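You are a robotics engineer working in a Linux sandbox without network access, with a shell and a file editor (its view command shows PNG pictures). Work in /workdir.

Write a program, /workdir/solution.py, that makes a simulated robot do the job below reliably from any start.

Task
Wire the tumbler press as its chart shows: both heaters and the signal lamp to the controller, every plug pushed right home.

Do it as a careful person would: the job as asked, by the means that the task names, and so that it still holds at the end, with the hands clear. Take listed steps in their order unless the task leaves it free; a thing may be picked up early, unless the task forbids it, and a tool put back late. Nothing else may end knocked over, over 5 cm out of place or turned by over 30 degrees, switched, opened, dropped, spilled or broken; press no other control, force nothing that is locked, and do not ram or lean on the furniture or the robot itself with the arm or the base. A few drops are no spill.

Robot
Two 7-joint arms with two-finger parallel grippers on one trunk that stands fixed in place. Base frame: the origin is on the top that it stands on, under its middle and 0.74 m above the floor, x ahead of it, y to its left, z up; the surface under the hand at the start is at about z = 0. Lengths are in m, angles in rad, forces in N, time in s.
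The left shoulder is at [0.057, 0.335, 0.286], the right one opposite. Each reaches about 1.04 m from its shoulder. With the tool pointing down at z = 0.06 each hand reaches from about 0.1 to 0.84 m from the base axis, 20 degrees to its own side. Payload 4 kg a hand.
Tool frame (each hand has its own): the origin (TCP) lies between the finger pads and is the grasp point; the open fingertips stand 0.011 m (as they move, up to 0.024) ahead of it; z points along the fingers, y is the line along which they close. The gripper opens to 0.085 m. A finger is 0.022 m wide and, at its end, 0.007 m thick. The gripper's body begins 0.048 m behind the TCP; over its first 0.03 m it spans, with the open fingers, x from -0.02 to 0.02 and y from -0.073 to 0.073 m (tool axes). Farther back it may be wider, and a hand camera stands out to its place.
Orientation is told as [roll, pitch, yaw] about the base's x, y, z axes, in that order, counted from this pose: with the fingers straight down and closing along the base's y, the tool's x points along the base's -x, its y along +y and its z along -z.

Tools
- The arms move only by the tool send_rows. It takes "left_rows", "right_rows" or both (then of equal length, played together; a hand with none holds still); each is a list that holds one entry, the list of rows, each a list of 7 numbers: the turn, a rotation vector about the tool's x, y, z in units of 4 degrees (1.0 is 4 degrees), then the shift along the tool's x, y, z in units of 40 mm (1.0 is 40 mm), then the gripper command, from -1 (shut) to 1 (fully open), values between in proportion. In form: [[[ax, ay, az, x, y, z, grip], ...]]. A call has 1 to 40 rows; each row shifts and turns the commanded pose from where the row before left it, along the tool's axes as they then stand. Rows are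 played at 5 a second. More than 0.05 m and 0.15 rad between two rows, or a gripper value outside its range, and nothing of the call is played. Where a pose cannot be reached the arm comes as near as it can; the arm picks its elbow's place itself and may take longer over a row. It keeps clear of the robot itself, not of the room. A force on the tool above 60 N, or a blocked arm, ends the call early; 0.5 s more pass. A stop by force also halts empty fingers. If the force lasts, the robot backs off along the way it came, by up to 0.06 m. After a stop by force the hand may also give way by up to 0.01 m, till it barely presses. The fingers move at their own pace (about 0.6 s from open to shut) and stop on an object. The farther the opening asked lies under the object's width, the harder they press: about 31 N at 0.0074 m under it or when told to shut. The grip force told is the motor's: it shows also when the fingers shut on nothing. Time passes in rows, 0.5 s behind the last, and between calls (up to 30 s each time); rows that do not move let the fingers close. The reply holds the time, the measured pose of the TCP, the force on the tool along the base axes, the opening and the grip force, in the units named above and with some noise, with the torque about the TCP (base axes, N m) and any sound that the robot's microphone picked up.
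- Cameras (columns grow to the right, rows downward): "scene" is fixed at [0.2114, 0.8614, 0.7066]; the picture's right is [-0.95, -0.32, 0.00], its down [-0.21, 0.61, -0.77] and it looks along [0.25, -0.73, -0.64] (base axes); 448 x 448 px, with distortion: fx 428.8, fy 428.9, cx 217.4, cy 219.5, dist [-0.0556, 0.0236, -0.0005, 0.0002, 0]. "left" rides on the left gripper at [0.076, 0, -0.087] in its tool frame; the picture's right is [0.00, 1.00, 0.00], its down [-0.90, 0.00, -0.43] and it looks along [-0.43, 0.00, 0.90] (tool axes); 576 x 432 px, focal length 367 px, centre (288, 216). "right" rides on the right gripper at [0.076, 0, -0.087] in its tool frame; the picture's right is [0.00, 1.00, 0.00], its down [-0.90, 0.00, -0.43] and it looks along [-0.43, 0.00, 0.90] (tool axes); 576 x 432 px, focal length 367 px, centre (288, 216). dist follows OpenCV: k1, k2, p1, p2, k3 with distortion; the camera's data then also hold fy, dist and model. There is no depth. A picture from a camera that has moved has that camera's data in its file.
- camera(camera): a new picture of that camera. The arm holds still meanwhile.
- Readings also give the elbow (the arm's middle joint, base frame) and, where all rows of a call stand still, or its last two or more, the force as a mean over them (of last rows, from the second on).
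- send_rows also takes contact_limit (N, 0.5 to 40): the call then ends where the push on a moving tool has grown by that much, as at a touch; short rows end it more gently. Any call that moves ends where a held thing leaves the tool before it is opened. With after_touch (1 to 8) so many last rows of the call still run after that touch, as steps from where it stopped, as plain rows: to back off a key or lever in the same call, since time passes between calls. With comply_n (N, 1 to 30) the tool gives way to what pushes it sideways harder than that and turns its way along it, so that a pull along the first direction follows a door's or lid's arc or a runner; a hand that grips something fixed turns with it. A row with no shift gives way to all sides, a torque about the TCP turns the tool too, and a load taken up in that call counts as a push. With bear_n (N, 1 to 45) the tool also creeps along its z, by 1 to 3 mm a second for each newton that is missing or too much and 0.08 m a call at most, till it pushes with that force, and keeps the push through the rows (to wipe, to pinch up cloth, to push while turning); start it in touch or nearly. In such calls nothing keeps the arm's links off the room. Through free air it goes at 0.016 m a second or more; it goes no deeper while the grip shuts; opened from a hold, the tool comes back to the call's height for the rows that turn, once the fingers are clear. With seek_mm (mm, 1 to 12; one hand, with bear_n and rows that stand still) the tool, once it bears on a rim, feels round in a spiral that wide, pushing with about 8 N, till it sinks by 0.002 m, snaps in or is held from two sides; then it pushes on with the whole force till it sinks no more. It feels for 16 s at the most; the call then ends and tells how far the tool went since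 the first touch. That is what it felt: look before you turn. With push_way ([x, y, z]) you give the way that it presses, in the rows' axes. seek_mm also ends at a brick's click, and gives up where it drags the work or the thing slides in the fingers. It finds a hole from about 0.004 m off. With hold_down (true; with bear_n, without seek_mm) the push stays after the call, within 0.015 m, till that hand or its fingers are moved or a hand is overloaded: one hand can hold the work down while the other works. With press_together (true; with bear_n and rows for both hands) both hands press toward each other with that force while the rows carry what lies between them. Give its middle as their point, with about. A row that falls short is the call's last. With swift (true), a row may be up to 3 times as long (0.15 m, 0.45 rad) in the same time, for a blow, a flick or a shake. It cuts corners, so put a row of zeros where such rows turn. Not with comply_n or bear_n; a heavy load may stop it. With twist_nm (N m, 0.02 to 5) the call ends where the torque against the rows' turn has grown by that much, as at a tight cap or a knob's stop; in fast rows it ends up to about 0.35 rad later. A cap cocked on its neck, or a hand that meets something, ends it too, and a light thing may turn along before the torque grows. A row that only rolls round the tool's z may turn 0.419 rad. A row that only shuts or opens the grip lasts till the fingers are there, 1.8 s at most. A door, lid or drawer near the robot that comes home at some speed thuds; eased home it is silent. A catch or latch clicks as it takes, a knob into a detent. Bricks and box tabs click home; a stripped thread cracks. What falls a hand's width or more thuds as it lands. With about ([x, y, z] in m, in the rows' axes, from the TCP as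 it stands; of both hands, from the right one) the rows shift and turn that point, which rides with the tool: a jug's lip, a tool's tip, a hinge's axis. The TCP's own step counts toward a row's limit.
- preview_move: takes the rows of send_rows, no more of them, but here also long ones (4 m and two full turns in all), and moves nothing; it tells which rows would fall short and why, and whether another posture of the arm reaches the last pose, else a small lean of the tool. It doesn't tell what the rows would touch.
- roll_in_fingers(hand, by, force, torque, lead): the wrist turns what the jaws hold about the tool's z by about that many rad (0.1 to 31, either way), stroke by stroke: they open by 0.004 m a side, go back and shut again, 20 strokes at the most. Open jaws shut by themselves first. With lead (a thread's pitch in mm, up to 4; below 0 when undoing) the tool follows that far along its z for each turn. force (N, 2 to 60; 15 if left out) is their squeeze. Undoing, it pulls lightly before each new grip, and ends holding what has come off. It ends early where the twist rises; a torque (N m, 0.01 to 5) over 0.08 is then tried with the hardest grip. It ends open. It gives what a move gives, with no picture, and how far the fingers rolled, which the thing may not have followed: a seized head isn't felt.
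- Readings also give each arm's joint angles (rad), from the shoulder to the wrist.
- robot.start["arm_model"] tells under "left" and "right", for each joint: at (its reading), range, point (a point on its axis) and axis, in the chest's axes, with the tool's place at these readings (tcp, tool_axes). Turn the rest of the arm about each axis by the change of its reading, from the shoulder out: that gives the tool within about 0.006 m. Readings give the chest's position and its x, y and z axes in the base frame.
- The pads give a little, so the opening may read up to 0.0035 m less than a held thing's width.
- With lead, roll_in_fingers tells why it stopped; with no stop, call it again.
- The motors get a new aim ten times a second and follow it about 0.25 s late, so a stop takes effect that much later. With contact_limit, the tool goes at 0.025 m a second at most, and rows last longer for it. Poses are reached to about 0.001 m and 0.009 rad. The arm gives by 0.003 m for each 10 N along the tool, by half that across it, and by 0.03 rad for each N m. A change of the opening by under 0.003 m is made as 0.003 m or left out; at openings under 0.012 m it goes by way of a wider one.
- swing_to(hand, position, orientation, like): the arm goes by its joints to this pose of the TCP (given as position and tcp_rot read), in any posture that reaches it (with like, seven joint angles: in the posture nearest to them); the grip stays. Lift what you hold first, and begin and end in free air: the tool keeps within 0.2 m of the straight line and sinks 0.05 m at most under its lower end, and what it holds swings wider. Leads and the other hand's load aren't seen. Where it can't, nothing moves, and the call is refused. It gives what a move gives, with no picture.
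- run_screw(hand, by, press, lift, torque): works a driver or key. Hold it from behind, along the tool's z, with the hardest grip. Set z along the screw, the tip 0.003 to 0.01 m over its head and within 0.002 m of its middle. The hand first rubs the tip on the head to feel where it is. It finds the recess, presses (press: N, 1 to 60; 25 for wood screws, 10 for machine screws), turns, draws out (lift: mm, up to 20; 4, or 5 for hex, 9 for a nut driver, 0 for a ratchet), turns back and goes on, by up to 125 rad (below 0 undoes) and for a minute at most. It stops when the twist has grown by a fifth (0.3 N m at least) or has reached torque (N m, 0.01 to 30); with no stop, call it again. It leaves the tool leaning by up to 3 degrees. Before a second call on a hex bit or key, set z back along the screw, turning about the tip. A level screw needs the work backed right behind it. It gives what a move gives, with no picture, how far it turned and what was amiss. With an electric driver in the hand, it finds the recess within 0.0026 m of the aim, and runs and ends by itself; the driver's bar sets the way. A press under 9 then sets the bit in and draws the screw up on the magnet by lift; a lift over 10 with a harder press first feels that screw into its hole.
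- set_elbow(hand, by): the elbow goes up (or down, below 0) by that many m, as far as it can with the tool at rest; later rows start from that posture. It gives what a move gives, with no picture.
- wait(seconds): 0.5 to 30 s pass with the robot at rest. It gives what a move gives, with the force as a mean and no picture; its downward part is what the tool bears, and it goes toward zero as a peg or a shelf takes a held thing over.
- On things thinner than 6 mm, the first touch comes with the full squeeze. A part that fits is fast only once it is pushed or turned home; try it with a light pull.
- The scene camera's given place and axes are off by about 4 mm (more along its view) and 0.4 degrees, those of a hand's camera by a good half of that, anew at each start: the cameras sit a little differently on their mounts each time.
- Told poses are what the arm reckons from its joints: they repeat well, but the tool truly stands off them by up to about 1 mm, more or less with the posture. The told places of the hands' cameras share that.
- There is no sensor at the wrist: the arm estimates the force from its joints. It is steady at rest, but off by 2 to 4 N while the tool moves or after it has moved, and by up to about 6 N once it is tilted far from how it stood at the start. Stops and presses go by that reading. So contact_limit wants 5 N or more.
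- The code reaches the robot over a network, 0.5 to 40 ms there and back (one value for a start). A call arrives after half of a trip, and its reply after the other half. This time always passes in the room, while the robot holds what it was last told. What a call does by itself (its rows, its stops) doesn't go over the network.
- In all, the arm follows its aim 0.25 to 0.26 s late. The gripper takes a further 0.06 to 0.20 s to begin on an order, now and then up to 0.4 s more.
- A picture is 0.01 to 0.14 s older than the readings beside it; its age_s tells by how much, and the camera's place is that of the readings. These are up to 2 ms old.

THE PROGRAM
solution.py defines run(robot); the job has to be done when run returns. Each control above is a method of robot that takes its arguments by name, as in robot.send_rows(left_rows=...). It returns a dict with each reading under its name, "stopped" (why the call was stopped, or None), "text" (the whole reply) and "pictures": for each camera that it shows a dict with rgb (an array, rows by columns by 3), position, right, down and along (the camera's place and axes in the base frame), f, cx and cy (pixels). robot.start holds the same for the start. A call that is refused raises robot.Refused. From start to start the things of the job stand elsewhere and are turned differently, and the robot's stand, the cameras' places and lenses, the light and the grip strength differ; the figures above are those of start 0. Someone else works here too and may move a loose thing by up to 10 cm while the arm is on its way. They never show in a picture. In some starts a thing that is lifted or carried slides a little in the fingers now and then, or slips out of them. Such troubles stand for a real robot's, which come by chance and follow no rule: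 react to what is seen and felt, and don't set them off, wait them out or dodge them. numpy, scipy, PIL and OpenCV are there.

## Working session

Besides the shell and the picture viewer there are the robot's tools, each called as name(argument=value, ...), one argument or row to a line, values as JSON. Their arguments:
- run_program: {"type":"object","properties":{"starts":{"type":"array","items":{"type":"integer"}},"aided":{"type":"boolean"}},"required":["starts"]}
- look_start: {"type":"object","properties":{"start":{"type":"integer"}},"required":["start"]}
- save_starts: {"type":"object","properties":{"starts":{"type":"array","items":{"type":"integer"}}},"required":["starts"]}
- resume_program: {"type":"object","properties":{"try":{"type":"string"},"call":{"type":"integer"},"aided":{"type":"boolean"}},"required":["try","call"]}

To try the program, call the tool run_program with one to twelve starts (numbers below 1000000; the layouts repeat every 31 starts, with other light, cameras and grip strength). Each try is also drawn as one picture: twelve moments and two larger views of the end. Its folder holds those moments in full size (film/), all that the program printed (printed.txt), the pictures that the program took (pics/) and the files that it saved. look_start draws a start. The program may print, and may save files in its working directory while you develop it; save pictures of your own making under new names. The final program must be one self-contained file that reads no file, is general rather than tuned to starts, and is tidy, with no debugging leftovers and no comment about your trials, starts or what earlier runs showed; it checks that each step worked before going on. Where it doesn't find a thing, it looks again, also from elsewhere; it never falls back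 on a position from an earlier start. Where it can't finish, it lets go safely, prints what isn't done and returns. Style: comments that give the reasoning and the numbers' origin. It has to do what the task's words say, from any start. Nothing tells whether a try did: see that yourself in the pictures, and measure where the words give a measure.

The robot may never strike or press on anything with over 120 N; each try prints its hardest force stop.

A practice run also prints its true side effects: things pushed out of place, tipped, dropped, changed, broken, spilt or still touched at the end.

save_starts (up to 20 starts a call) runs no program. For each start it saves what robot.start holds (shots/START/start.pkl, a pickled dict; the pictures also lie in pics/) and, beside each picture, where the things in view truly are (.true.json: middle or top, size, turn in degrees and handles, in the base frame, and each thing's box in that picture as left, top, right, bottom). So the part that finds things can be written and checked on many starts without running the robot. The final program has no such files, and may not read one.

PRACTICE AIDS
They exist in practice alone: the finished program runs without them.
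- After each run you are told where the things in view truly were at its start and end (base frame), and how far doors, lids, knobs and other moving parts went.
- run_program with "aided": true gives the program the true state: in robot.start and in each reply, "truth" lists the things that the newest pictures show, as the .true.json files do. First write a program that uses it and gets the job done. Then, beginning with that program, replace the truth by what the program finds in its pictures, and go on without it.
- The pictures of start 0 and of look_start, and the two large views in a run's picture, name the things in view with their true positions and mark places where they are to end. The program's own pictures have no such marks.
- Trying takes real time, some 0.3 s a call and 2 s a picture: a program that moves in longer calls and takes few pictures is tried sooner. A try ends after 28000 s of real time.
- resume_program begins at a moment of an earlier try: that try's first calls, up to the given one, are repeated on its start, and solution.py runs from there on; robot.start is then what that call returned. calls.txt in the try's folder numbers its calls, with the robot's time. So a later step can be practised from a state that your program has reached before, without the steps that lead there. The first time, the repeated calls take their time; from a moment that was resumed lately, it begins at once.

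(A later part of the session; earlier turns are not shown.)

```bash
cd /workdir && dev/s 015
```

```text
015_start0 calls 377 t 531 
    26:cHBS 
    ?51 gap controller HEAT B -2.5 0.93
    55:cHAS 
    ?83 gap controller HEAT A -2.0 0.94
    ?85 gap controller HEAT B -2.0 0.93
    87:cPBS 
    ?114 gap controller HEAT B -2.5 0.93
    ?114 gap controller PROBE B -2.0 0.94
    ?116 gap controller HEAT A -2.0 0.91
    118:cPAS2.0 
    ?133 >> send_rows ['stopped in row 4 (right hand): the held thing left the tool; the commanded pose is now the measured one']
    !139 controller PROBE A: no snap was heard
    ?143 gap controller HEAT A -2.0 0.9
    ?143 gap controller PROBE A 13.5 0.03
    ?145 gap controller HEAT B -2.5 0.92
    ?145 gap controller PROBE B -2.5 0.94
    147:cPAS1.0 
    ?183 gap controller HEAT A -2.0 0.92
    ?185 gap controller HEAT B -2.0 0.92
    ?185 gap controller PROBE B -2.0 0.94
    187:cLAMPS2.0 
    ?213 >> send_rows ['stopped in row 6 (right hand): the held thing left the tool; the commanded pose is now the measured one']
    !215 controller LAMP: no snap was heard
    ?219 gap controller LAMP -3.0 -1.0
    ?219 gap controller HEAT A -2.0 0.92
    ?219 gap controller PROBE A -1.5 0.94
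    ?221 gap controller HEAT B -2.0 0.91
    ?221 gap controller PROBE B -2.0 0.93
    223:lampSIGNALS 
    ?250 gap controller HEAT B -2.0 0.93
    ?250 gap controller PROBE B -1.5 0.92
    ?250 gap lamp SIGNAL -3.0 0.53
    ?252 gap controller HEAT A -2.0 0.93
    ?252 gap controller PROBE A -1.5 0.95
    254:hAPS 
    ?277 gap heater A PROBE -1.5 0.92
    ?279 gap controller HEAT A -2.0 0.91
    ?279 gap controller PROBE A -1.5 0.93
    ?281 gap controller HEAT B -2.0 0.91
    ?281 gap controller PROBE B -2.0 0.92
    ?281 gap lamp SIGNAL -3.0 0.58
    283:hAHS 
    ?311 gap heater A PROBE -1.5 0.89
    ?311 gap heater A HEAT -2.0 0.9
    ?313 gap controller HEAT A -2.0 0.93
    ?315 gap controller HEAT B -2.0 0.92
    ?315 gap controller PROBE B -2.0 0.94
    ?315 gap lamp SIGNAL -3.0 0.47
    317:hBPS 
    ?342 gap heater B PROBE -2.0 0.93
    ?344 gap controller HEAT B -2.0 0.92
    ?344 gap controller PROBE B -2.0 0.94
    ?344 gap lamp SIGNAL -3.0 0.46
    ?346 gap controller HEAT A -2.5 0.94
    ?346 gap controller PROBE A -1.5 0.94
    ?348 gap heater A PROBE -1.5 0.93
    ?348 gap heater A HEAT -1.5 0.92
    348:hBHS 
    ?371 gap heater B HEAT -2.5 0.91
    ?371 gap heater B PROBE -2.0 0.92
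    ?373 gap controller HEAT B -2.0 0.92
    ?373 gap controller PROBE B -2.0 0.93
    ?373 gap lamp SIGNAL -3.0 0.46
    ?375 gap controller HEAT A -2.0 0.93
    ?377 gap heater A PROBE -1.5 0.91
    ?377 gap heater A HEAT -2.0 0.94
    !377 Not done: controller LAMP
015_start11 calls 876 t 1251 
    
    ?24 MISSING ['heater A PROBE']
    ?32 MISSING ['heater A PROBE']
    32:cHBS 
    ?56 gap controller HEAT B -1.5 0.9
    ?58 MISSING ['heater A PROBE']
    ?66 MISSING ['heater A PROBE']
    66:cPBS 
    ?94 gap controller HEAT B -1.5 0.9
    ?94 gap controller PROBE B -1.5 0.89
    ?96 MISSING ['heater A PROBE']
    ?104 MISSING ['heater A PROBE']
    104:cPAE4.0 
    ?118 gap controller HEAT B -1.5 0.91
    ?118 gap controller PROBE B -1.5 0.91
    ?120 MISSING ['heater A PROBE']
    128:cHAS 
    ?135 >> send_rows ['heard: pop']
    ?149 gap controller HEAT A -1.5 0.95
    ?151 gap controller HEAT B -3.0 -1.0
    ?151 gap controller PROBE B -1.5 0.91
    ?153 MISSING ['heater A PROBE']
    161:cPAS 
    ?187 gap controller HEAT A -1.5 0.95
    ?189 gap controller PROBE B -1.5 0.9
    191:cLAMPS 
    ?212 gap controller LAMP -3.0 -0.16
    ?216 MISSING ['controller LAMP']
    ?224 MISSING ['controller LAMP']
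    224:cHBE4.0 
    ?231 >> send_rows ['stopped in row 3 (left hand): the held thing left the tool; the commanded pose is now the measured one']
    !231 controller HEAT B: carrying ended early: stopped in row 3 (left hand): the held thing left the tool; the commanded pose is now the measured one
    ?235 gap controller HEAT A -1.5 0.95
    ?237 gap controller PROBE B -1.5 0.89
    ?239 MISSING ['controller LAMP']
    ?247 MISSING ['controller LAMP']
    247:lampSIGNALS 
    ?271 gap controller PROBE B -1.5 0.92
    ?271 gap lamp SIGNAL -3.0 0.65
    ?273 gap controller HEAT A -1.5 0.96
    ?273 MISSING ['controller LAMP']
    ?281 MISSING ['controller LAMP']
    281:hBHS6.0 
    ?288 >> send_rows ['stops so far: 1', 'stopped in row 18 (left hand): the arm was blocked; the commanded pose is now the measured one']
    !288 heater B HEAT: carrying ended early: stopped in row 18 (left hand): the arm was blocked; the commanded pose is now the measured one
    ?289 >> send_rows ['stops so far: 1']
    ?290 >> send_rows ['stops so far: 2', 'stopped in row 4 (left hand): the arm was blocked; the commanded pose is now the measured one']
    !290 heater B HEAT: carrying ended early: stopped in row 4 (left hand): the arm was blocked; the commanded pose is now the measured one
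    ?291 >> send_rows ['stops so far: 2']
    ?292 >> send_rows ['stops so far: 2']
    ?293 >> send_rows ['heard: pop, thud', 'stops so far: 2']
    ?295 >> send_rows ['stops so far: 2']
    ?296 gap controller PROBE B -3.0 -1.0
    ?296 gap lamp SIGNAL -3.0 0.66
    ?297 >> send_rows ['stops so far: 2']
    ?298 gap controller HEAT A -1.5 0.92
    ?298 MISSING ['controller LAMP']
    ?299 >> send_rows ['stops so far: 2']
    ?301 >> send_rows ['stops so far: 2']
    ?303 >> send_rows ['stops so far: 2']
    ?305 >> send_rows ['stops so far: 2']
    ?306 EXTRA probe(83,199|0.47) MISSING ['controller LAMP']
    306:cPBS 
    ?307 >> send_rows ['stops so far: 2']
    ?309 >> send_rows ['stops so far: 2']
    ?310 >> send_rows ['stops so far: 2']
    ?311 >> send_rows ['stops so far: 2']
    ?312 >> send_rows ['stops so far: 2']
    ?313 >> send_rows ['stops so far: 2']
    ?315 >> send_rows ['stops so far: 2']
    ?316 >> send_rows ['stops so far: 2']
    ?317 >> send_rows ['stops so far: 2']
    ?318 >> send_rows ['stops so far: 2']
    ?319 >> send_rows ['stops so far: 2']
    ?320 >> send_rows ['stops so far: 2']
    ?321 >> send_rows ['stops so far: 2']
    ?322 >> send_rows ['stops so far: 2']
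    ?323 >> send_rows ['stops so far: 2']
    ?324 >> send_rows ['stops so far: 2']
    ?325 >> send_rows ['stops so far: 2']
    ?326 >> send_rows ['stops so far: 2']
    ?327 >> send_rows ['stops so far: 2']
    ?328 >> send_rows ['stops so far: 2']
    ?329 >> send_rows ['stops so far: 2']
    ?330 >> send_rows ['stops so far: 2']
    ?331 >> send_rows ['stops so far: 2']
    ?332 >> send_rows ['stops so far: 2']
    ?333 >> send_rows ['stops so far: 2']
    ?334 >> send_rows ['stops so far: 2']
    ?335 >> send_rows ['stops so far: 2']
    ?336 >> send_rows ['stops so far: 2']
    ?337 >> send_rows ['stops so far: 2']
    ?338 >> send_rows ['stops so far: 2']
    ?339 >> send_rows ['stops so far: 2']
    ?340 >> send_rows ['stops so far: 2']
    ?341 >> send_rows ['stops so far: 2']
    ?342 >> send_rows ['stops so far: 2']
    ?343 >> send_rows ['stops so far: 2']
    ?344 >> send_rows ['stops so far: 2']
    ?345 >> send_rows ['stops so far: 2']
    !345 controller PROBE B: the pin did not find its hole
    ?346 >> send_rows ['stops so far: 2']
    ?347 >> send_rows ['stops so far: 2']
    ?348 >> send_rows ['stops so far: 2']
    ?349 >> send_rows ['stops so far: 2']
    ?350 >> send_rows ['stops so far: 2']
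    ?351 >> send_rows ['stops so far: 2']
    ?353 >> send_rows ['stops so far: 2']
    ?354 gap lamp SIGNAL -3.0 0.67
    ?355 >> send_rows ['stops so far: 2']
    ?356 gap controller HEAT A -1.5 0.95
    ?356 MISSING ['controller LAMP']
    ?357 >> send_rows ['stops so far: 2']
    ?359 >> send_rows ['stops so far: 2']
    ?361 >> send_rows ['stops so far: 2']
    ?363 >> send_rows ['stops so far: 2']
    ?364 EXTRA heat(87,186|0.62) MISSING ['controller LAMP']
    364:cPBS2.5 
    ?365 >> send_rows ['stops so far: 2']
    ?367 >> send_rows ['stops so far: 2']
    ?368 >> send_rows ['stops so far: 2']
    ?369 >> send_rows ['stops so far: 2']
    ?370 >> send_rows ['stops so far: 2']
    ?371 >> send_rows ['stops so far: 2']
    ?373 >> send_rows ['stops so far: 2']
    ?374 >> send_rows ['stops so far: 2']
    ?375 >> send_rows ['stops so far: 2']
    ?376 >> send_rows ['stops so far: 2']
    ?377 >> send_rows ['stops so far: 2']
    ?378 >> send_rows ['stops so far: 2']
    ?379 >> send_rows ['stops so far: 2']
    ?380 >> send_rows ['stops so far: 2']
    ?381 >> send_rows ['stops so far: 2']
    ?382 >> send_rows ['stops so far: 2']
    ?383 >> send_rows ['stops so far: 2']
    ?384 >> send_rows ['stops so far: 2']
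    ?385 >> send_rows ['stops so far: 2']
    ?386 >> send_rows ['stops so far: 2']
    ?387 >> send_rows ['stops so far: 2']
    ?388 >> send_rows ['stops so far: 2']
    ?389 >> send_rows ['stops so far: 2']
    ?390 >> send_rows ['stops so far: 2']
    ?391 >> send_rows ['stops so far: 2']
    ?392 >> send_rows ['stops so far: 2']
    ?394 >> send_rows ['stops so far: 2']
    ?395 gap controller PROBE B -1.5 0.9
    ?395 gap lamp SIGNAL -2.5 0.65
    ?396 >> send_rows ['stops so far: 2']
    ?397 gap controller HEAT A -1.5 0.95
    ?397 MISSING ['controller LAMP']
    ?398 >> send_rows ['stops so far: 2']
    ?400 >> send_rows ['stops so far: 2']
    ?402 >> send_rows ['stops so far: 2']
    ?404 >> send_rows ['stops so far: 2']
    ?405 EXTRA probe(83,198|0.49) MISSING ['controller LAMP']
    405:hBHS2.7 
    ?406 >> send_rows ['stops so far: 2']
    !407 heater B HEAT: the plug is not where it was seen
    ?408 >> send_rows ['stops so far: 2']
    ?409 >> send_rows ['stops so far: 2']
    ?410 >> send_rows ['stops so far: 2']
    ?412 >> send_rows ['stops so far: 2']
    ?413 gap controller PROBE B -1.5 0.88
    ?413 gap lamp SIGNAL -3.0 0.63
    ?414 >> send_rows ['stops so far: 2']
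    ?415 gap controller HEAT A -1.5 0.92
    ?415 MISSING ['controller LAMP']
    ?416 >> send_rows ['stops so far: 2']
    ?418 >> send_rows ['stops so far: 2']
    ?420 >> send_rows ['stops so far: 2']
    ?422 >> send_rows ['stops so far: 2']
    ?423 EXTRA probe(82,198|0.49) MISSING ['controller LAMP']
    423:hBHE4.0 
    ?424 >> send_rows ['stops so far: 2']
    ?426 >> send_rows ['stops so far: 2']
    ?427 >> send_rows ['stops so far: 2']
    ?428 >> send_rows ['stops so far: 2']
    !428 heater B HEAT: the fingers closed to 31.2 mm
    ?429 >> send_rows ['stops so far: 2']
    ?430 >> send_rows ['stops so far: 2']
    ?431 >> send_rows ['stops so far: 2']
    ?433 >> send_rows ['stops so far: 2']
    ?434 gap lamp SIGNAL -2.0 0.64
    ?435 >> send_rows ['stops so far: 2']
    ?436 MISSING ['controller LAMP']
    ?437 >> send_rows ['stops so far: 2']
    ?439 >> send_rows ['stops so far: 2']
    ?441 >> send_rows ['stops so far: 2']
    ?443 >> send_rows ['stops so far: 2']
    ?444 MISSING ['controller LAMP']
    444:hBPS 
    ?445 >> send_rows ['stops so far: 2']
    ?447 >> send_rows ['stops so far: 2']
    ?448 >> send_rows ['stops so far: 2']
    ?449 >> send_rows ['stops so far: 2']
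    ?450 >> send_rows ['stops so far: 2']
    ?451 >> send_rows ['stops so far: 2']
    ?453 >> send_rows ['stops so far: 2']
    ?454 >> send_rows ['stops so far: 2']
    ?455 >> send_rows ['stops so far: 2']
    ?456 >> send_rows ['stops so far: 2']
    ?457 >> send_rows ['stops so far: 2']
    ?458 >> send_rows ['stops so far: 2']
    ?459 >> send_rows ['stops so far: 2']
    ?460 >> send_rows ['stops so far: 2']
    ?461 >> send_rows ['stops so far: 2']
    ?462 >> send_rows ['stops so far: 2']
    ?463 >> send_rows ['stops so far: 2']
    ?464 >> send_rows ['stops so far: 2']
    ?465 >> send_rows ['stops so far: 2']
    ?466 >> send_rows ['stops so far: 2']
    ?467 >> send_rows ['stops so far: 2']
    ?468 >> send_rows ['stops so far: 2']
    ?469 gap heater B PROBE -1.5 0.9
    ?470 >> send_rows ['stops so far: 2']
    ?471 gap controller PROBE B -1.5 0.88
    ?471 gap lamp SIGNAL -2.5 0.64
    ?472 >> send_rows ['stops so far: 2']
    ?473 MISSING ['controller LAMP']
    ?474 >> send_rows ['stops so far: 2']
    ?476 >> send_rows ['stops so far: 2']
    ?478 >> send_rows ['stops so far: 2']
    ?480 >> send_rows ['stops so far: 2']
    ?481 MISSING ['controller LAMP']
    481:hAHS 
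    ?482 >> send_rows ['stops so far: 2']
    ?484 >> send_rows ['stops so far: 2']
    ?485 >> send_rows ['stops so far: 2']
    ?486 >> send_rows ['stops so far: 2']
    ?487 >> send_rows ['stops so far: 2']
    ?488 >> send_rows ['stops so far: 2']
    ?489 >> send_rows ['stops so far: 2']
    ?491 >> send_rows ['stops so far: 2']
    ?492 >> send_rows ['stops so far: 2']
    ?493 >> send_rows ['stops so far: 2']
    ?494 >> send_rows ['stops so far: 2']
    ?495 >> send_rows ['stops so far: 2']
    ?496 >> send_rows ['stops so far: 2']
    ?497 >> send_rows ['stops so far: 2']
    ?498 >> send_rows ['stops so far: 2']
    ?499 >> send_rows ['stops so far: 2']
    ?500 >> send_rows ['stops so far: 2']
    ?501 >> send_rows ['stops so far: 2']
    ?502 >> send_rows ['stops so far: 2']
    ?503 >> send_rows ['stops so far: 2']
    ?504 >> send_rows ['stops so far: 2']
    ?505 >> send_rows ['stops so far: 2']
    ?506 >> send_rows ['stops so far: 2']
    ?507 >> send_rows ['stops so far: 2']
    ?508 gap controller HEAT A -1.5 0.94
    ?509 >> send_rows ['stops so far: 2']
    ?510 gap controller PROBE B -1.5 0.87
    ?510 gap lamp SIGNAL -3.0 0.63
    ?511 >> send_rows ['stops so far: 2']
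    ?512 MISSING ['controller LAMP']
    ?513 >> send_rows ['stops so far: 2']
    ?515 >> send_rows ['stops so far: 2']
    ?517 >> send_rows ['stops so far: 2']
    ?519 >> send_rows ['stops so far: 2']
    ?520 MISSING ['controller LAMP']
    520:cHBE6.5 
    ?521 >> send_rows ['stops so far: 2']
    ?523 >> send_rows ['stops so far: 2']
    ?524 >> send_rows ['stops so far: 2']
    ?525 >> send_rows ['stops so far: 2']
    !525 controller HEAT B: the fingers closed to 29.6 mm
    ?526 >> send_rows ['stops so far: 2']
    ?527 >> send_rows ['stops so far: 2']
    ?528 >> send_rows ['stops so far: 2']
    ?529 gap controller HEAT A -1.5 0.93
    ?530 >> send_rows ['stops so far: 2']
    ?531 gap controller PROBE B -1.5 0.9
    ?531 gap lamp SIGNAL -3.0 0.64
    ?532 >> send_rows ['stops so far: 2']
    ?533 gap heater B PROBE -1.5 0.87
    ?533 MISSING ['controller LAMP']
    ?534 >> send_rows ['stops so far: 2']
    ?536 >> send_rows ['stops so far: 2']
    ?538 >> send_rows ['stops so far: 2']
    ?540 >> send_rows ['stops so far: 2']
    ?541 MISSING ['controller LAMP']
    541:cHBS 
    ?542 >> send_rows ['stops so far: 2']
    ?544 >> send_rows ['stops so far: 2']
    ?545 >> send_rows ['stops so far: 2']
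    ?546 >> send_rows ['stops so far: 2']
    ?547 >> send_rows ['stops so far: 2']
    ?548 >> send_rows ['stops so far: 2']
    ?550 >> send_rows ['stops so far: 2']
    ?551 >> send_rows ['stops so far: 2']
    ?552 >> send_rows ['stops so far: 2']
    ?553 >> send_rows ['stops so far: 2']
    ?554 >> send_rows ['stops so far: 2']
    ?555 >> send_rows ['stops so far: 2']
    ?556 >> send_rows ['stops so far: 2']
    ?557 >> send_rows ['stops so far: 2']
    ?558 >> send_rows ['stops so far: 2']
    ?559 >> send_rows ['stops so far: 2']
    ?560 >> send_rows ['stops so far: 2']
    ?561 >> send_rows ['stops so far: 2']
    ?562 >> send_rows ['stops so far: 2']
    ?563 >> send_rows ['stops so far: 2']
    ?564 >> send_rows ['stops so far: 2']
    ?565 >> send_rows ['stops so far: 2']
    ?566 >> send_rows ['stops so far: 2']
    ?567 >> send_rows ['stops so far: 2']
    ?568 >> send_rows ['stops so far: 2']
    !568 controller HEAT B: no snap was heard
    ?569 >> send_rows ['stops so far: 2']
    ?570 gap heater B PROBE -1.5 0.87
    ?571 >> send_rows ['stops so far: 2']
    ?572 gap controller PROBE B -1.5 0.9
    ?572 gap controller HEAT B 3.0 0.9
    ?572 gap lamp SIGNAL -2.5 0.65
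    ?573 >> send_rows ['stops so far: 2']
    ?574 gap controller HEAT A -1.5 0.94
    ?574 MISSING ['controller LAMP']
    ?575 >> send_rows ['stops so far: 2']
    ?577 >> send_rows ['stops so far: 2']
    ?579 >> send_rows ['stops so far: 2']
    ?581 >> send_rows ['stops so far: 2']
    ?582 EXTRA probe(62,206|0.51) MISSING ['controller LAMP']
    582:proudcHB 
    ?583 >> send_rows ['stops so far: 2']
    ?584 >> send_rows ['stops so far: 2']
    ?585 >> send_rows ['stops so far: 2']
    ?586 >> send_rows ['stops so far: 2']
    ?587 >> send_rows ['stops so far: 2']
    ?588 >> send_rows ['stops so far: 2']
    ?589 >> send_rows ['stops so far: 2']
    ?590 >> send_rows ['stops so far: 2']
    ?591 >> send_rows ['stops so far: 2']
    ?592 >> send_rows ['stops so far: 2']
    ?593 >> send_rows ['stops so far: 2']
    ?594 >> send_rows ['stops so far: 2']
    ?595 >> send_rows ['stops so far: 2']
    ?596 >> send_rows ['stops so far: 2']
    ?597 >> send_rows ['stops so far: 2']
    ?598 >> send_rows ['stops so far: 2']
    ?600 >> send_rows ['stops so far: 2']
    ?601 gap controller PROBE B -1.5 0.88
    ?601 gap controller HEAT B -2.0 0.94
    ?601 gap lamp SIGNAL -3.0 0.63
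    ?602 >> send_rows ['stops so far: 2']
    ?603 gap controller HEAT A -1.5 0.94
    ?603 MISSING ['controller LAMP']
    ?604 >> send_rows ['stops so far: 2']
    ?606 >> send_rows ['stops so far: 2']
    ?608 >> send_rows ['stops so far: 2']
    ?610 >> send_rows ['stops so far: 2']
    ?611 EXTRA probe(61,206|0.46) MISSING ['controller LAMP']
    611:hAPS 
    ?612 >> send_rows ['stops so far: 2']
    ?614 >> send_rows ['stops so far: 2']
    ?615 >> send_rows ['stops so far: 2']
    ?616 >> send_rows ['stops so far: 2']
    ?617 >> send_rows ['stops so far: 2']
    ?618 >> send_rows ['stops so far: 2']
    ?619 >> send_rows ['stops so far: 2']
    ?621 >> send_rows ['stops so far: 2']
    ?622 >> send_rows ['stops so far: 2']
    ?623 >> send_rows ['stops so far: 2']
    ?624 >> send_rows ['stops so far: 2']
    ?625 >> send_rows ['stops so far: 2']
    ?626 >> send_rows ['stops so far: 2']
    ?627 >> send_rows ['stops so far: 2']
    ?628 >> send_rows ['stops so far: 2']
    ?629 >> send_rows ['stops so far: 2']
    ?630 >> send_rows ['stops so far: 2']
    ?631 >> send_rows ['stops so far: 2']
    ?632 >> send_rows ['stops so far: 2']
    ?633 >> send_rows ['stops so far: 2']
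    ?634 >> send_rows ['stops so far: 2']
    ?635 >> send_rows ['stops so far: 2']
    ?636 >> send_rows ['stops so far: 2']
    ?637 >> send_rows ['stops so far: 2']
    ?638 >> send_rows ['stops so far: 2']
    ?639 >> send_rows ['stops so far: 2']
    ?640 >> send_rows ['stops so far: 2']
    ?641 >> send_rows ['stops so far: 2']
    ?642 >> send_rows ['stops so far: 2']
    ?643 >> send_rows ['stops so far: 2']
    ?644 >> send_rows ['stops so far: 2']
    ?645 >> send_rows ['stops so far: 2']
    ?646 >> send_rows ['stops so far: 2']
    ?647 >> send_rows ['stops so far: 2']
    ?648 >> send_rows ['stops so far: 2']
    ?649 >> send_rows ['stops so far: 2']
    ?650 >> send_rows ['stops so far: 2']
    ?651 >> send_rows ['stops so far: 2']
    ?652 >> send_rows ['stops so far: 2']
    ?653 >> send_rows ['stops so far: 2']
    ?654 >> send_rows ['stops so far: 2']
    !654 heater A PROBE: the pin did not find its hole
    ?655 >> send_rows ['stops so far: 2']
    ?656 >> send_rows ['stops so far: 2']
    ?657 >> send_rows ['stops so far: 2']
    ?658 >> send_rows ['stops so far: 2']
    ?659 >> send_rows ['stops so far: 2']
    ?660 >> send_rows ['stops so far: 2']
    ?662 >> send_rows ['stops so far: 2']
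    ?663 gap controller PROBE B -2.0 0.9
    ?663 gap controller HEAT B -1.5 0.92
    ?663 gap lamp SIGNAL -3.0 0.63
    ?664 >> send_rows ['stops so far: 2']
    ?665 gap heater B PROBE -1.5 0.88
    ?665 MISSING ['controller LAMP']
    ?666 >> send_rows ['stops so far: 2']
    ?668 >> send_rows ['stops so far: 2']
    ?670 >> send_rows ['stops so far: 2']
    ?672 >> send_rows ['stops so far: 2']
    ?673 EXTRA probe(62,209|0.47) MISSING ['controller LAMP']
    673:hAPS2.5 
    ?674 >> send_rows ['stops so far: 2']
    ?676 >> send_rows ['stops so far: 2']
    ?677 >> send_rows ['stops so far: 2']
    ?678 >> send_rows ['stops so far: 2']
    ?679 >> send_rows ['stops so far: 2']
    ?680 >> send_rows ['stops so far: 2']
    ?682 >> send_rows ['stops so far: 2']
    ?683 >> send_rows ['stops so far: 2']
    ?684 >> send_rows ['stops so far: 2']
    ?685 >> send_rows ['stops so far: 2']
    ?686 >> send_rows ['stops so far: 2']
    ?687 >> send_rows ['stops so far: 2']
    ?688 >> send_rows ['stops so far: 2']
    ?689 >> send_rows ['stops so far: 2']
    ?690 >> send_rows ['stops so far: 2']
    ?691 >> send_rows ['stops so far: 2']
    ?692 >> send_rows ['stops so far: 2']
    ?693 >> send_rows ['stops so far: 2']
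    ?694 >> send_rows ['stops so far: 2']
    ?695 >> send_rows ['stops so far: 2']
    ?696 >> send_rows ['stops so far: 2']
    ?697 >> send_rows ['stops so far: 2']
    ?698 gap controller HEAT A -1.5 0.92
    ?699 >> send_rows ['stops so far: 2']
    ?700 gap controller PROBE B -1.5 0.9
    ?700 gap controller HEAT B -1.5 0.91
    ?700 gap lamp SIGNAL -3.0 0.62
    ?701 >> send_rows ['stops so far: 2']
    ?702 gap heater B PROBE -1.5 0.87
    ?702 MISSING ['controller LAMP']
    ?703 >> send_rows ['stops so far: 2']
    ?705 >> send_rows ['stops so far: 2']
    ?707 >> send_rows ['stops so far: 2']
    ?709 >> send_rows ['stops so far: 2']
    ?710 EXTRA probe(62,208|0.53) MISSING ['controller LAMP']
    710:hBHE10.2 
    ?711 >> send_rows ['stops so far: 2']
    !712 heater B HEAT: the plug is not where it was seen
    ?713 >> send_rows ['stops so far: 2']
    ?714 >> send_rows ['stops so far: 2']
    ?715 >> send_rows ['stops so far: 2']
    ?716 gap heater B PROBE -1.5 0.85
    ?717 >> send_rows ['stops so far: 2']
    ?718 gap controller PROBE B -1.5 0.87
    ?718 gap controller HEAT B -1.5 0.93
    ?718 gap lamp SIGNAL -3.0 0.65
    ?719 >> send_rows ['stops so far: 2']
    ?720 gap controller HEAT A -1.5 0.94
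    ?720 MISSING ['controller LAMP']
    ?721 >> send_rows ['stops so far: 2']
    ?723 >> send_rows ['stops so far: 2']
    ?725 >> send_rows ['stops so far: 2']
    ?727 >> send_rows ['stops so far: 2']
    ?728 EXTRA probe(62,208|0.50) MISSING ['controller LAMP']
    728:hBHE11.6 
    ?729 >> send_rows ['stops so far: 2']
    !730 heater B HEAT: the plug is not where it was seen
    ?731 >> send_rows ['stops so far: 2']
    ?732 >> send_rows ['stops so far: 2']
    ?733 >> send_rows ['stops so far: 2']
    ?734 gap heater B PROBE -1.5 0.89
    ?735 >> send_rows ['stops so far: 2']
    ?736 gap controller PROBE B -1.5 0.88
    ?736 gap controller HEAT B -1.5 0.93
    ?736 gap lamp SIGNAL -3.0 0.59
    ?737 >> send_rows ['stops so far: 2']
    ?738 gap controller HEAT A -1.5 0.92
    ?738 MISSING ['controller LAMP']
    ?739 >> send_rows ['stops so far: 2']
    ?741 >> send_rows ['stops so far: 2']
    ?743 >> send_rows ['stops so far: 2']
    ?745 >> send_rows ['stops so far: 2']
    ?746 EXTRA probe(62,208|0.52) MISSING ['controller LAMP']
    746:hBHE14.9 
    ?747 >> send_rows ['stops so far: 2']
    !748 heater B HEAT: the plug is not where it was seen
    ?749 >> send_rows ['stops so far: 2']
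    ?750 >> send_rows ['stops so far: 2']
    ?751 >> send_rows ['stops so far: 2']
    ?752 gap heater B PROBE -1.5 0.88
    ?753 >> send_rows ['stops so far: 2']
    ?754 gap controller PROBE B -1.5 0.9
    ?754 gap controller HEAT B -2.0 0.93
    ?754 gap lamp SIGNAL -3.0 0.57
    ?755 >> send_rows ['stops so far: 2']
    ?756 MISSING ['controller LAMP']
    ?757 >> send_rows ['stops so far: 2']
    ?759 >> send_rows ['stops so far: 2']
    ?761 >> send_rows ['stops so far: 2']
    ?763 >> send_rows ['stops so far: 2']
    ?764 EXTRA probe(63,208|0.48) MISSING ['controller LAMP']
    764:hBHE17.8 
    ?765 >> send_rows ['stops so far: 2']
    !766 heater B HEAT: the plug is not where it was seen
    ?767 >> send_rows ['stops so far: 2']
    ?768 >> send_rows ['stops so far: 2']
    ?769 >> send_rows ['stops so far: 2']
    ?770 gap heater B PROBE -1.5 0.87
    ?771 >> send_rows ['stops so far: 2']
    ?772 gap controller PROBE B -1.5 0.89
    ?772 gap controller HEAT B -1.5 0.93
    ?772 gap lamp SIGNAL -3.0 0.64
    ?773 >> send_rows ['stops so far: 2']
    ?774 MISSING ['controller LAMP']
    ?775 >> send_rows ['stops so far: 2']
    ?777 >> send_rows ['stops so far: 2']
    ?779 >> send_rows ['stops so far: 2']
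    ?781 >> send_rows ['stops so far: 2']
    ?782 EXTRA probe(63,208|0.51) MISSING ['controller LAMP']
    782:hBHE20.1 
    ?783 >> send_rows ['stops so far: 2']
    !784 heater B HEAT: the plug is not where it was seen
    ?785 >> send_rows ['stops so far: 2']
    ?786 >> send_rows ['stops so far: 2']
    ?787 >> send_rows ['stops so far: 2']
    ?788 gap heater B PROBE -1.5 0.88
    ?789 >> send_rows ['stops so far: 2']
    ?790 gap controller PROBE B -1.5 0.9
    ?790 gap controller HEAT B -1.5 0.93
    ?790 gap lamp SIGNAL -3.0 0.6
    ?791 >> send_rows ['stops so far: 2']
    ?792 MISSING ['controller LAMP']
    ?793 >> send_rows ['stops so far: 2']
    ?795 >> send_rows ['stops so far: 2']
    ?797 >> send_rows ['stops so far: 2']
    ?799 >> send_rows ['stops so far: 2']
    ?800 EXTRA probe(62,208|0.53) MISSING ['controller LAMP']
    800:hBHE22.0 
    ?801 >> send_rows ['stops so far: 2']
    !802 heater B HEAT: the plug is not where it was seen
    ?803 >> send_rows ['stops so far: 2']
    ?804 >> send_rows ['stops so far: 2']
    ?805 >> send_rows ['stops so far: 2']
    ?806 gap heater B PROBE -1.5 0.84
    ?807 >> send_rows ['stops so far: 2']
    ?808 gap controller PROBE B -2.0 0.89
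    ?808 gap controller HEAT B -2.0 0.94
    ?808 gap lamp SIGNAL -3.0 0.62
    ?809 >> send_rows ['stops so far: 2']
    ?810 gap controller HEAT A -1.5 0.91
    ?810 gap controller PROBE A -1.5 0.94
    ?810 MISSING ['controller LAMP']
    ?811 >> send_rows ['stops so far: 2']
    ?813 >> send_rows ['stops so far: 2']
    ?815 >> send_rows ['stops so far: 2']
    ?817 >> send_rows ['stops so far: 2']
    ?818 EXTRA probe(62,208|0.50) MISSING ['controller LAMP']
    818:hBHE25.5 
    ?819 >> send_rows ['stops so far: 2']
    !820 heater B HEAT: the plug is not where it was seen
    ?821 >> send_rows ['stops so far: 2']
    ?822 >> send_rows ['stops so far: 2']
    ?823 >> send_rows ['stops so far: 2']
    ?824 gap heater B PROBE -1.5 0.83
    ?825 >> send_rows ['stops so far: 2']
    ?826 gap controller PROBE B -1.5 0.91
    ?826 gap controller HEAT B -2.0 0.94
    ?826 gap lamp SIGNAL -3.0 0.63
    ?827 >> send_rows ['stops so far: 2']
    ?828 MISSING ['controller LAMP']
    ?829 >> send_rows ['stops so far: 2']
    ?831 >> send_rows ['stops so far: 2']
    ?833 >> send_rows ['stops so far: 2']
    ?835 >> send_rows ['stops so far: 2']
    ?836 EXTRA probe(62,208|0.50) MISSING ['controller LAMP']
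    836:hBHE27.6 
    ?837 >> send_rows ['stops so far: 2']
    !838 heater B HEAT: the plug is not where it was seen
    ?839 >> send_rows ['stops so far: 2']
    ?840 >> send_rows ['stops so far: 2']
    ?841 >> send_rows ['stops so far: 2']
    ?843 >> send_rows ['stops so far: 2']
    ?844 gap controller PROBE B -1.5 0.88
    ?844 gap controller HEAT B -2.0 0.94
    ?844 gap lamp SIGNAL -3.0 0.64
    ?845 >> send_rows ['stops so far: 2']
    ?846 gap controller HEAT A -1.5 0.94
    ?846 MISSING ['controller LAMP']
    ?847 >> send_rows ['stops so far: 2']
    ?849 >> send_rows ['stops so far: 2']
    ?851 >> send_rows ['stops so far: 2']
    ?853 >> send_rows ['stops so far: 2']
    ?854 EXTRA probe(62,208|0.52) MISSING ['controller LAMP']
    854:hBHE29.9 
    ?855 >> send_rows ['stops so far: 2']
    !856 heater B HEAT: the plug is not where it was seen
    ?857 >> send_rows ['stops so far: 2']
    ?858 >> send_rows ['stops so far: 2']
    ?859 >> send_rows ['stops so far: 2']
    ?861 >> send_rows ['stops so far: 2']
    ?862 gap controller PROBE B -1.5 0.88
    ?862 gap controller HEAT B -1.5 0.94
    ?862 gap lamp SIGNAL -3.0 0.64
    ?863 >> send_rows ['stops so far: 2']
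    ?864 gap controller HEAT A -1.5 0.93
    ?864 MISSING ['controller LAMP']
    ?865 >> send_rows ['stops so far: 2']
    ?867 >> send_rows ['stops so far: 2']
    ?869 >> send_rows ['stops so far: 2']
    ?871 >> send_rows ['stops so far: 2']
    ?872 EXTRA probe(63,208|0.49) MISSING ['controller LAMP']
    872:hBHE32.7 
    ?873 >> send_rows ['stops so far: 2']
    !874 heater B HEAT: the plug is not where it was seen
    ?875 >> send_rows ['stops so far: 2']
    ?876 >> send_rows ['stops so far: 2']
    !876 Not done: controller LAMP, heater B HEAT
015_start5 calls 53 t 51 
    File "solution.py", line 1300, in run try: _run(_Robot(robot)) ~~~~^^^^^^^^^^^^^^^ File "solution.py", line 1252, in run job = Job(find_press(robot)) ~~~~~~~~~~^^^^^^^ File "solution.py", line 530, in find_press raise Trouble("the sockets could not be measured") <run_path>.Trouble: the sockets could not be measured
```

```bash
cd /workdir && wc -l src/*.py dev/* && cat src/p1_core.py
```

```text
  321 src/p1_core.py
  209 src/p2_press.py
  194 src/p3_see.py
  205 src/p4_plan.py
  326 src/p6_job.py
   54 dev/base.py
    6 dev/build.sh
    3 dev/d
   57 dev/dbg.py
   24 dev/e1.py
   21 dev/e2.py
   21 dev/e3.py
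   51 dev/e4.py
   22 dev/e5.py
   21 dev/geo.py
   13 dev/mont.py
   14 dev/s
    6 dev/x1.py
   35 dev/x2.py
   11 dev/x3.py
    6 dev/x3h.py
    8 dev/x4.py
 1628 total
"""Wire the tumbler press: two heater leads, two probe leads and the lamp lead.

One arm does the work with its own camera; the other is parked aside. The program
finds the press, measures it and the camera's mount together, and then repeats:
survey the table, choose a plug, pick it up, check how it sits in the fingers and
push it home. It ends when a survey shows all ten plugs in their sockets.

Lengths are in m, angles in rad, forces in N. Once the press is found, all places
are in the press frame: the origin lies on the table under the controller's LAMP
socket, x points out of the sockets, y runs from heater A to heater B, z is up.
"""
import itertools
import math
from collections import Counter
from dataclasses import dataclass
from functools import lru_cache

import cv2
import numpy as np
from scipy import ndimage
from scipy.optimize import least_squares, linear_sum_assignment, minimize
from scipy.spatial.transform import Rotation

X, Y, Z = np.eye(3)


# ---------------------------------------------------------------------------
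# The equipment. Its sizes were measured in calibrated hand-camera pictures.
# ---------------------------------------------------------------------------

@dataclass(frozen=True)
class Kind:
    """A sort of lead. Its plugs are round, or else flat and wider than high."""
    name: str
    round: bool
    width: float
    height: float
    pin: float
    pin_width: float
    cable: float


HEAT = Kind("heat", True, 0.0155, 0.0155, 0.010, 0.005, 0.005)      # red
PROBE = Kind("probe", True, 0.0125, 0.0125, 0.014, 0.003, 0.003)    # yellow
LAMP = Kind("lamp", False, 0.018, 0.012, 0.009, 0.012, 0.004)       # grey
KINDS = (HEAT, PROBE, LAMP)
BODY, BOOT = 0.028, 0.008       # lengths of a plug's body and of the black boot behind it
CABLE_LENGTH = 0.335
SOCKET_Z = 0.045


@dataclass(frozen=True)
class Socket:
    """A socket, and the lead that the chart runs to it."""
    name: str
    kind: Kind
    lead: str
    y: float


SOCKETS = (
    Socket("heater A HEAT", HEAT, "heat A", -0.2724),
    Socket("heater A PROBE", PROBE, "probe A", -0.2183),
    Socket("controller HEAT A", HEAT, "heat A", -0.096),
    Socket("controller PROBE A", PROBE, "probe A", -0.048),
    Socket("controller LAMP", LAMP, "lamp", 0.0),
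    Socket("controller HEAT B", HEAT, "heat B", 0.048),
    Socket("controller PROBE B", PROBE, "probe B", 0.096),
    Socket("lamp SIGNAL", LAMP, "lamp", 0.195),
    Socket("heater B HEAT", HEAT, "heat B", 0.3083),
    Socket("heater B PROBE", PROBE, "probe B", 0.3624),
)


def partner(socket):
    """The socket at the other end of the same lead."""
    return next(other for other in SOCKETS if other.lead == socket.lead and other is not socket)


# Boxes as lowest and highest corner: controller, heater bases, lamp base, the
# heaters' levers and the chart. Upright cylinders as x, y, radius and top: the
# two heaters and the lamp's dome.
BOXES = np.array([
    [[-0.110, -0.125, 0], [0, 0.125, 0.080]],
    [[-0.120, -0.305, 0], [0, -0.185, 0.070]],
    [[-0.120, 0.275, 0], [0, 0.395, 0.070]],
    [[-0.052, 0.169, 0], [0, 0.221, 0.070]],
    [[-0.080, -0.205, 0], [-0.040, -0.175, 0.235]],
    [[-0.080, 0.375, 0], [-0.040, 0.405, 0.235]],
    [[-0.150, -0.190, 0], [-0.120, 0.190, 0.310]],
])
CYLINDERS = ((-0.062, -0.245, 0.040, 0.185), (-0.064, 0.335, 0.043, 0.185),
             (-0.026, 0.195, 0.016, 0.125))
TABLE_EDGE = 0.245


# ---------------------------------------------------------------------------
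# Poses and pictures
# ---------------------------------------------------------------------------

class Pose:
    """A rigid placing: p is its origin and the columns of R are its axes."""

    def __init__(self, p=(0, 0, 0), R=np.eye(3)):
        self.p, self.R = np.array(p, float), R

    def __matmul__(self, other):
        if isinstance(other, Pose):
            return Pose(self @ other.p, self.R @ other.R)
        return np.asarray(other) @ self.R.T + self.p

    def inverse(self):
        return Pose(-self.p @ self.R, self.R.T)

    def shifted(self, by):
        return Pose(self.p + by, self.R)

    def angle_to(self, other):
        return Rotation.from_matrix(self.R.T @ other.R).magnitude()

    @property
    def heading(self):
        return math.atan2(self.R[1, 0], self.R[0, 0])


FINGERS_DOWN = np.diag([-1.0, 1.0, -1.0])


def wrap(angle):
    return (angle + math.pi) % (2 * math.pi) - math.pi


def turned(yaw, lift=0.0, roll=0.0):
    """Axes whose x heads along yaw and is raised by lift, rolled about the heading."""
    return Rotation.from_euler("ZXY", [yaw, roll, -lift]).as_matrix()


def hand_axes(yaw, lean=0.0, roll=0.0):
    """Tool axes that face along yaw, the camera behind; lean tips the fingers forward."""
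    return turned(yaw, lean, roll) @ FINGERS_DOWN


class Picture:
    """A picture with its camera's pose. A hand's picture knows the tool's pose too."""

    def __init__(self, data, camera=None, tool=None, opening=None):
        told = np.column_stack([data["right"], data["down"], data["along"]])
        self.camera = camera or Pose(data["position"], told)
        self.tool, self.opening = tool, opening
        self.rgb = np.asarray(data["rgb"])
        self.focal = np.array([data["f"], data.get("fy", data["f"])])
        self.centre = np.array([data["cx"], data["cy"]])
        self.bend = data.get("dist", (0, 0))[:2]    # the tangential terms are negligible

    def project(self, points, camera=None):
        local = (camera or self.camera).inverse() @ points
        flat = local[..., :2] / np.maximum(local[..., 2:], 1e-3)
        if self.bend[0]:
            r2 = np.minimum((flat ** 2).sum(-1, keepdims=True), 1.0)
            flat = flat * (1 + self.bend[0] * r2 + self.bend[1] * r2 ** 2)
        return flat * self.focal + self.centre

    def rays(self):
        """The way that each pixel looks (the hands' lenses do not distort)."""
        pixels = grid(*map(np.arange, self.rgb.shape[:2]))[..., ::-1]
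        flat = (pixels - self.centre) / self.focal
        return np.dstack([flat, np.ones(flat.shape[:2])]) @ self.camera.R.T

    def outline(self, points):
        """The outline of the convex body that the points span."""
        return cv2.convexHull(np.float32(self.project(points)))[:, 0]

    def covered(self, bodies, margin):
        """A mask of the pixels that convex bodies cover, widened by margin pixels."""
        mask = np.zeros(self.rgb.shape[:2], np.uint8)
        for points in bodies:
            cv2.fillConvexPoly(mask, np.int32(np.clip(self.outline(points), -9999, 9999).round()), 1)
        return cv2.dilate(mask, np.ones((2 * margin + 1,) * 2)) > 0


def sample(image, pixels):
    """The image at (column, row) places, interpolated; zero outside."""
    return ndimage.map_coordinates(image, [pixels[..., 1], pixels[..., 0]], order=1)


def grid(*ranges):
    return np.stack(np.meshgrid(*ranges, indexing="ij"), -1)


def ramp(value, zero, one):
    return np.clip((value - zero) / (one - zero), 0, 1)


# ---------------------------------------------------------------------------
# The arm
# ---------------------------------------------------------------------------

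FULLY_OPEN = 0.085
FINGERTIP = 0.0235      # ahead of the TCP, at openings up to 0.035
CAMERA_TILT = math.asin(0.4305)
NOMINAL_MOUNT = Pose([0.076, 0, -0.087], np.array([
    [0, -math.cos(CAMERA_TILT), -math.sin(CAMERA_TILT)],
    [1, 0, 0],
    [0, -math.sin(CAMERA_TILT), math.cos(CAMERA_TILT)]]))


def finger_sections(opening):
    """Cross sections (corners, tool frame) of the finger on the +y side, from its tip
    back over the pad and the linkage to the knuckle."""
    tip = np.interp(opening, (0.035, 0.06, FULLY_OPEN), (FINGERTIP, 0.0195, 0.011))
    inner = opening / 2
    knuckle = np.interp(opening, (0, FULLY_OPEN), (0.0635, 0.0745))
    sections = ((tip, 0.011, inner + 0.0075), (tip - 0.018, 0.011, inner + 0.013),
                (tip - 0.048, 0.0135, inner + 0.033), (-0.07, 0.0195, knuckle),
                (-0.09, 0.0195, knuckle - 0.01))
    return np.array([[(x, y, z) for x in (-half, half) for y in (inner, outer)]
                     for z, half, outer in sections])


class Trouble(Exception):
    """A step did not work out; the message says how."""


class Arm:
    """One arm with its camera. It takes and gives poses in self.frame."""

    def __init__(self, robot, side, readings):
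        self.robot, self.side, self.readings = robot, side, readings
        self.sign = 1 if side == "left" else -1
        self.frame = Pose()
        self.mount = NOMINAL_MOUNT
        self.opening = FULLY_OPEN

    def read(self, name):
        return self.readings[f"{self.side}_{name}"]

    @property
    def pose(self):
        axes = Rotation.from_euler("xyz", self.read("tcp_rot")).as_matrix() @ FINGERS_DOWN
        return self.frame.inverse() @ Pose(self.read("position"), axes)

    @property
    def force(self):
        return np.array(self.read("force")) @ self.frame.R

    @property
    def shoulder(self):
        return self.frame.inverse() @ [0.057, 0.335 * self.sign, 0.286]

    @property
    def other_shoulder(self):
        """It stands on a column that rises from the table near the end of the row."""
        return self.frame.inverse() @ [0.057, -0.335 * self.sign, 0.286]

    def angles(self, pose):
        """Yaw, lean and roll. The last joint is at mid-range when the hand faces back
        and outward by 135 degrees, so yaw is counted from there and never winds up."""
        yaw, roll, lift = Rotation.from_matrix(pose.R @ FINGERS_DOWN).as_euler("ZXY")
        middle = self.sign * 0.75 * math.pi - self.frame.heading
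        return np.array([middle + wrap(yaw - middle), -lift, roll])

    def between(self, start, way, step=0.04):
        """Poses along straight legs, at most step and 0.13 rad apart (a row's limit is 0.15)."""
        poses = []
        for goal in way:
            a, b = self.angles(start), self.angles(goal)
            count = math.ceil(max(np.linalg.norm(goal.p - start.p) / step,
                                  (abs(b - a)[0] + np.linalg.norm((b - a)[1:])) / 0.13, 1))
            for t in np.arange(1, count + 1) / count:
                poses.append(Pose(start.p + t * (goal.p - start.p), hand_axes(*a + t * (b - a))))
            start = goal
        return poses

    def row(self, step=Pose()):
        turn = Rotation.from_matrix(step.R).as_rotvec() / math.radians(4)
        return [float(v) for v in (*turn, *step.p / 0.04, 2 * self.opening / FULLY_OPEN - 1)]

    def rows(self, way, step=0.04):
        poses = [self.pose] + self.between(self.pose, way, step)
        return [self.row(a.inverse() @ b) for a, b in zip(poses, poses[1:])]

    def play(self, rows, **options):
        """Play rows; returns why they were stopped, or None."""
        for first in range(0, len(rows), 40):
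            self.readings.update(self.robot.send_rows(
                **{f"{self.side}_rows": [rows[first:first + 40]]}, **options))
            if self.readings["stopped"]:
                break
        return self.readings["stopped"]

    def move(self, *way, step=0.04, **options):
        return self.play(self.rows(way, step), **options)

    def go(self, *way, step=0.04):
        """Move through free air. The last, still row lets the arm come to rest."""
        stopped = self.play(self.rows(way, step) + [self.row()])
        if stopped:
            raise Trouble(f"the arm was stopped: {stopped}")

    def settle(self, goal, within=0.0004):
        """Work off what the joints' friction has left of the way to goal."""
        for _ in range(4):
            if np.linalg.norm(self.pose.p - goal.p) < within and self.pose.angle_to(goal) < 0.012:
                return
            self.go(goal)
        if np.linalg.norm(self.pose.p - goal.p) > 0.002 or self.pose.angle_to(goal) > 0.03:
            raise Trouble("the arm cannot reach the pose")

    def grip(self, opening):
        self.opening = opening
        self.play([self.row()] * 3)
        return self.read("grip_width")

    def viewpoint(self, place, yaw, lean):
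        """The tool pose that puts the camera at place."""
        axes = hand_axes(yaw, lean)
        return Pose(np.array(place) - axes @ self.mount.p, axes)

    def picture(self):
        data = self.robot.camera(camera=self.side)["pictures"][self.side]
        return Picture(data, self.pose @ self.mount, self.pose, self.read("grip_width"))
```

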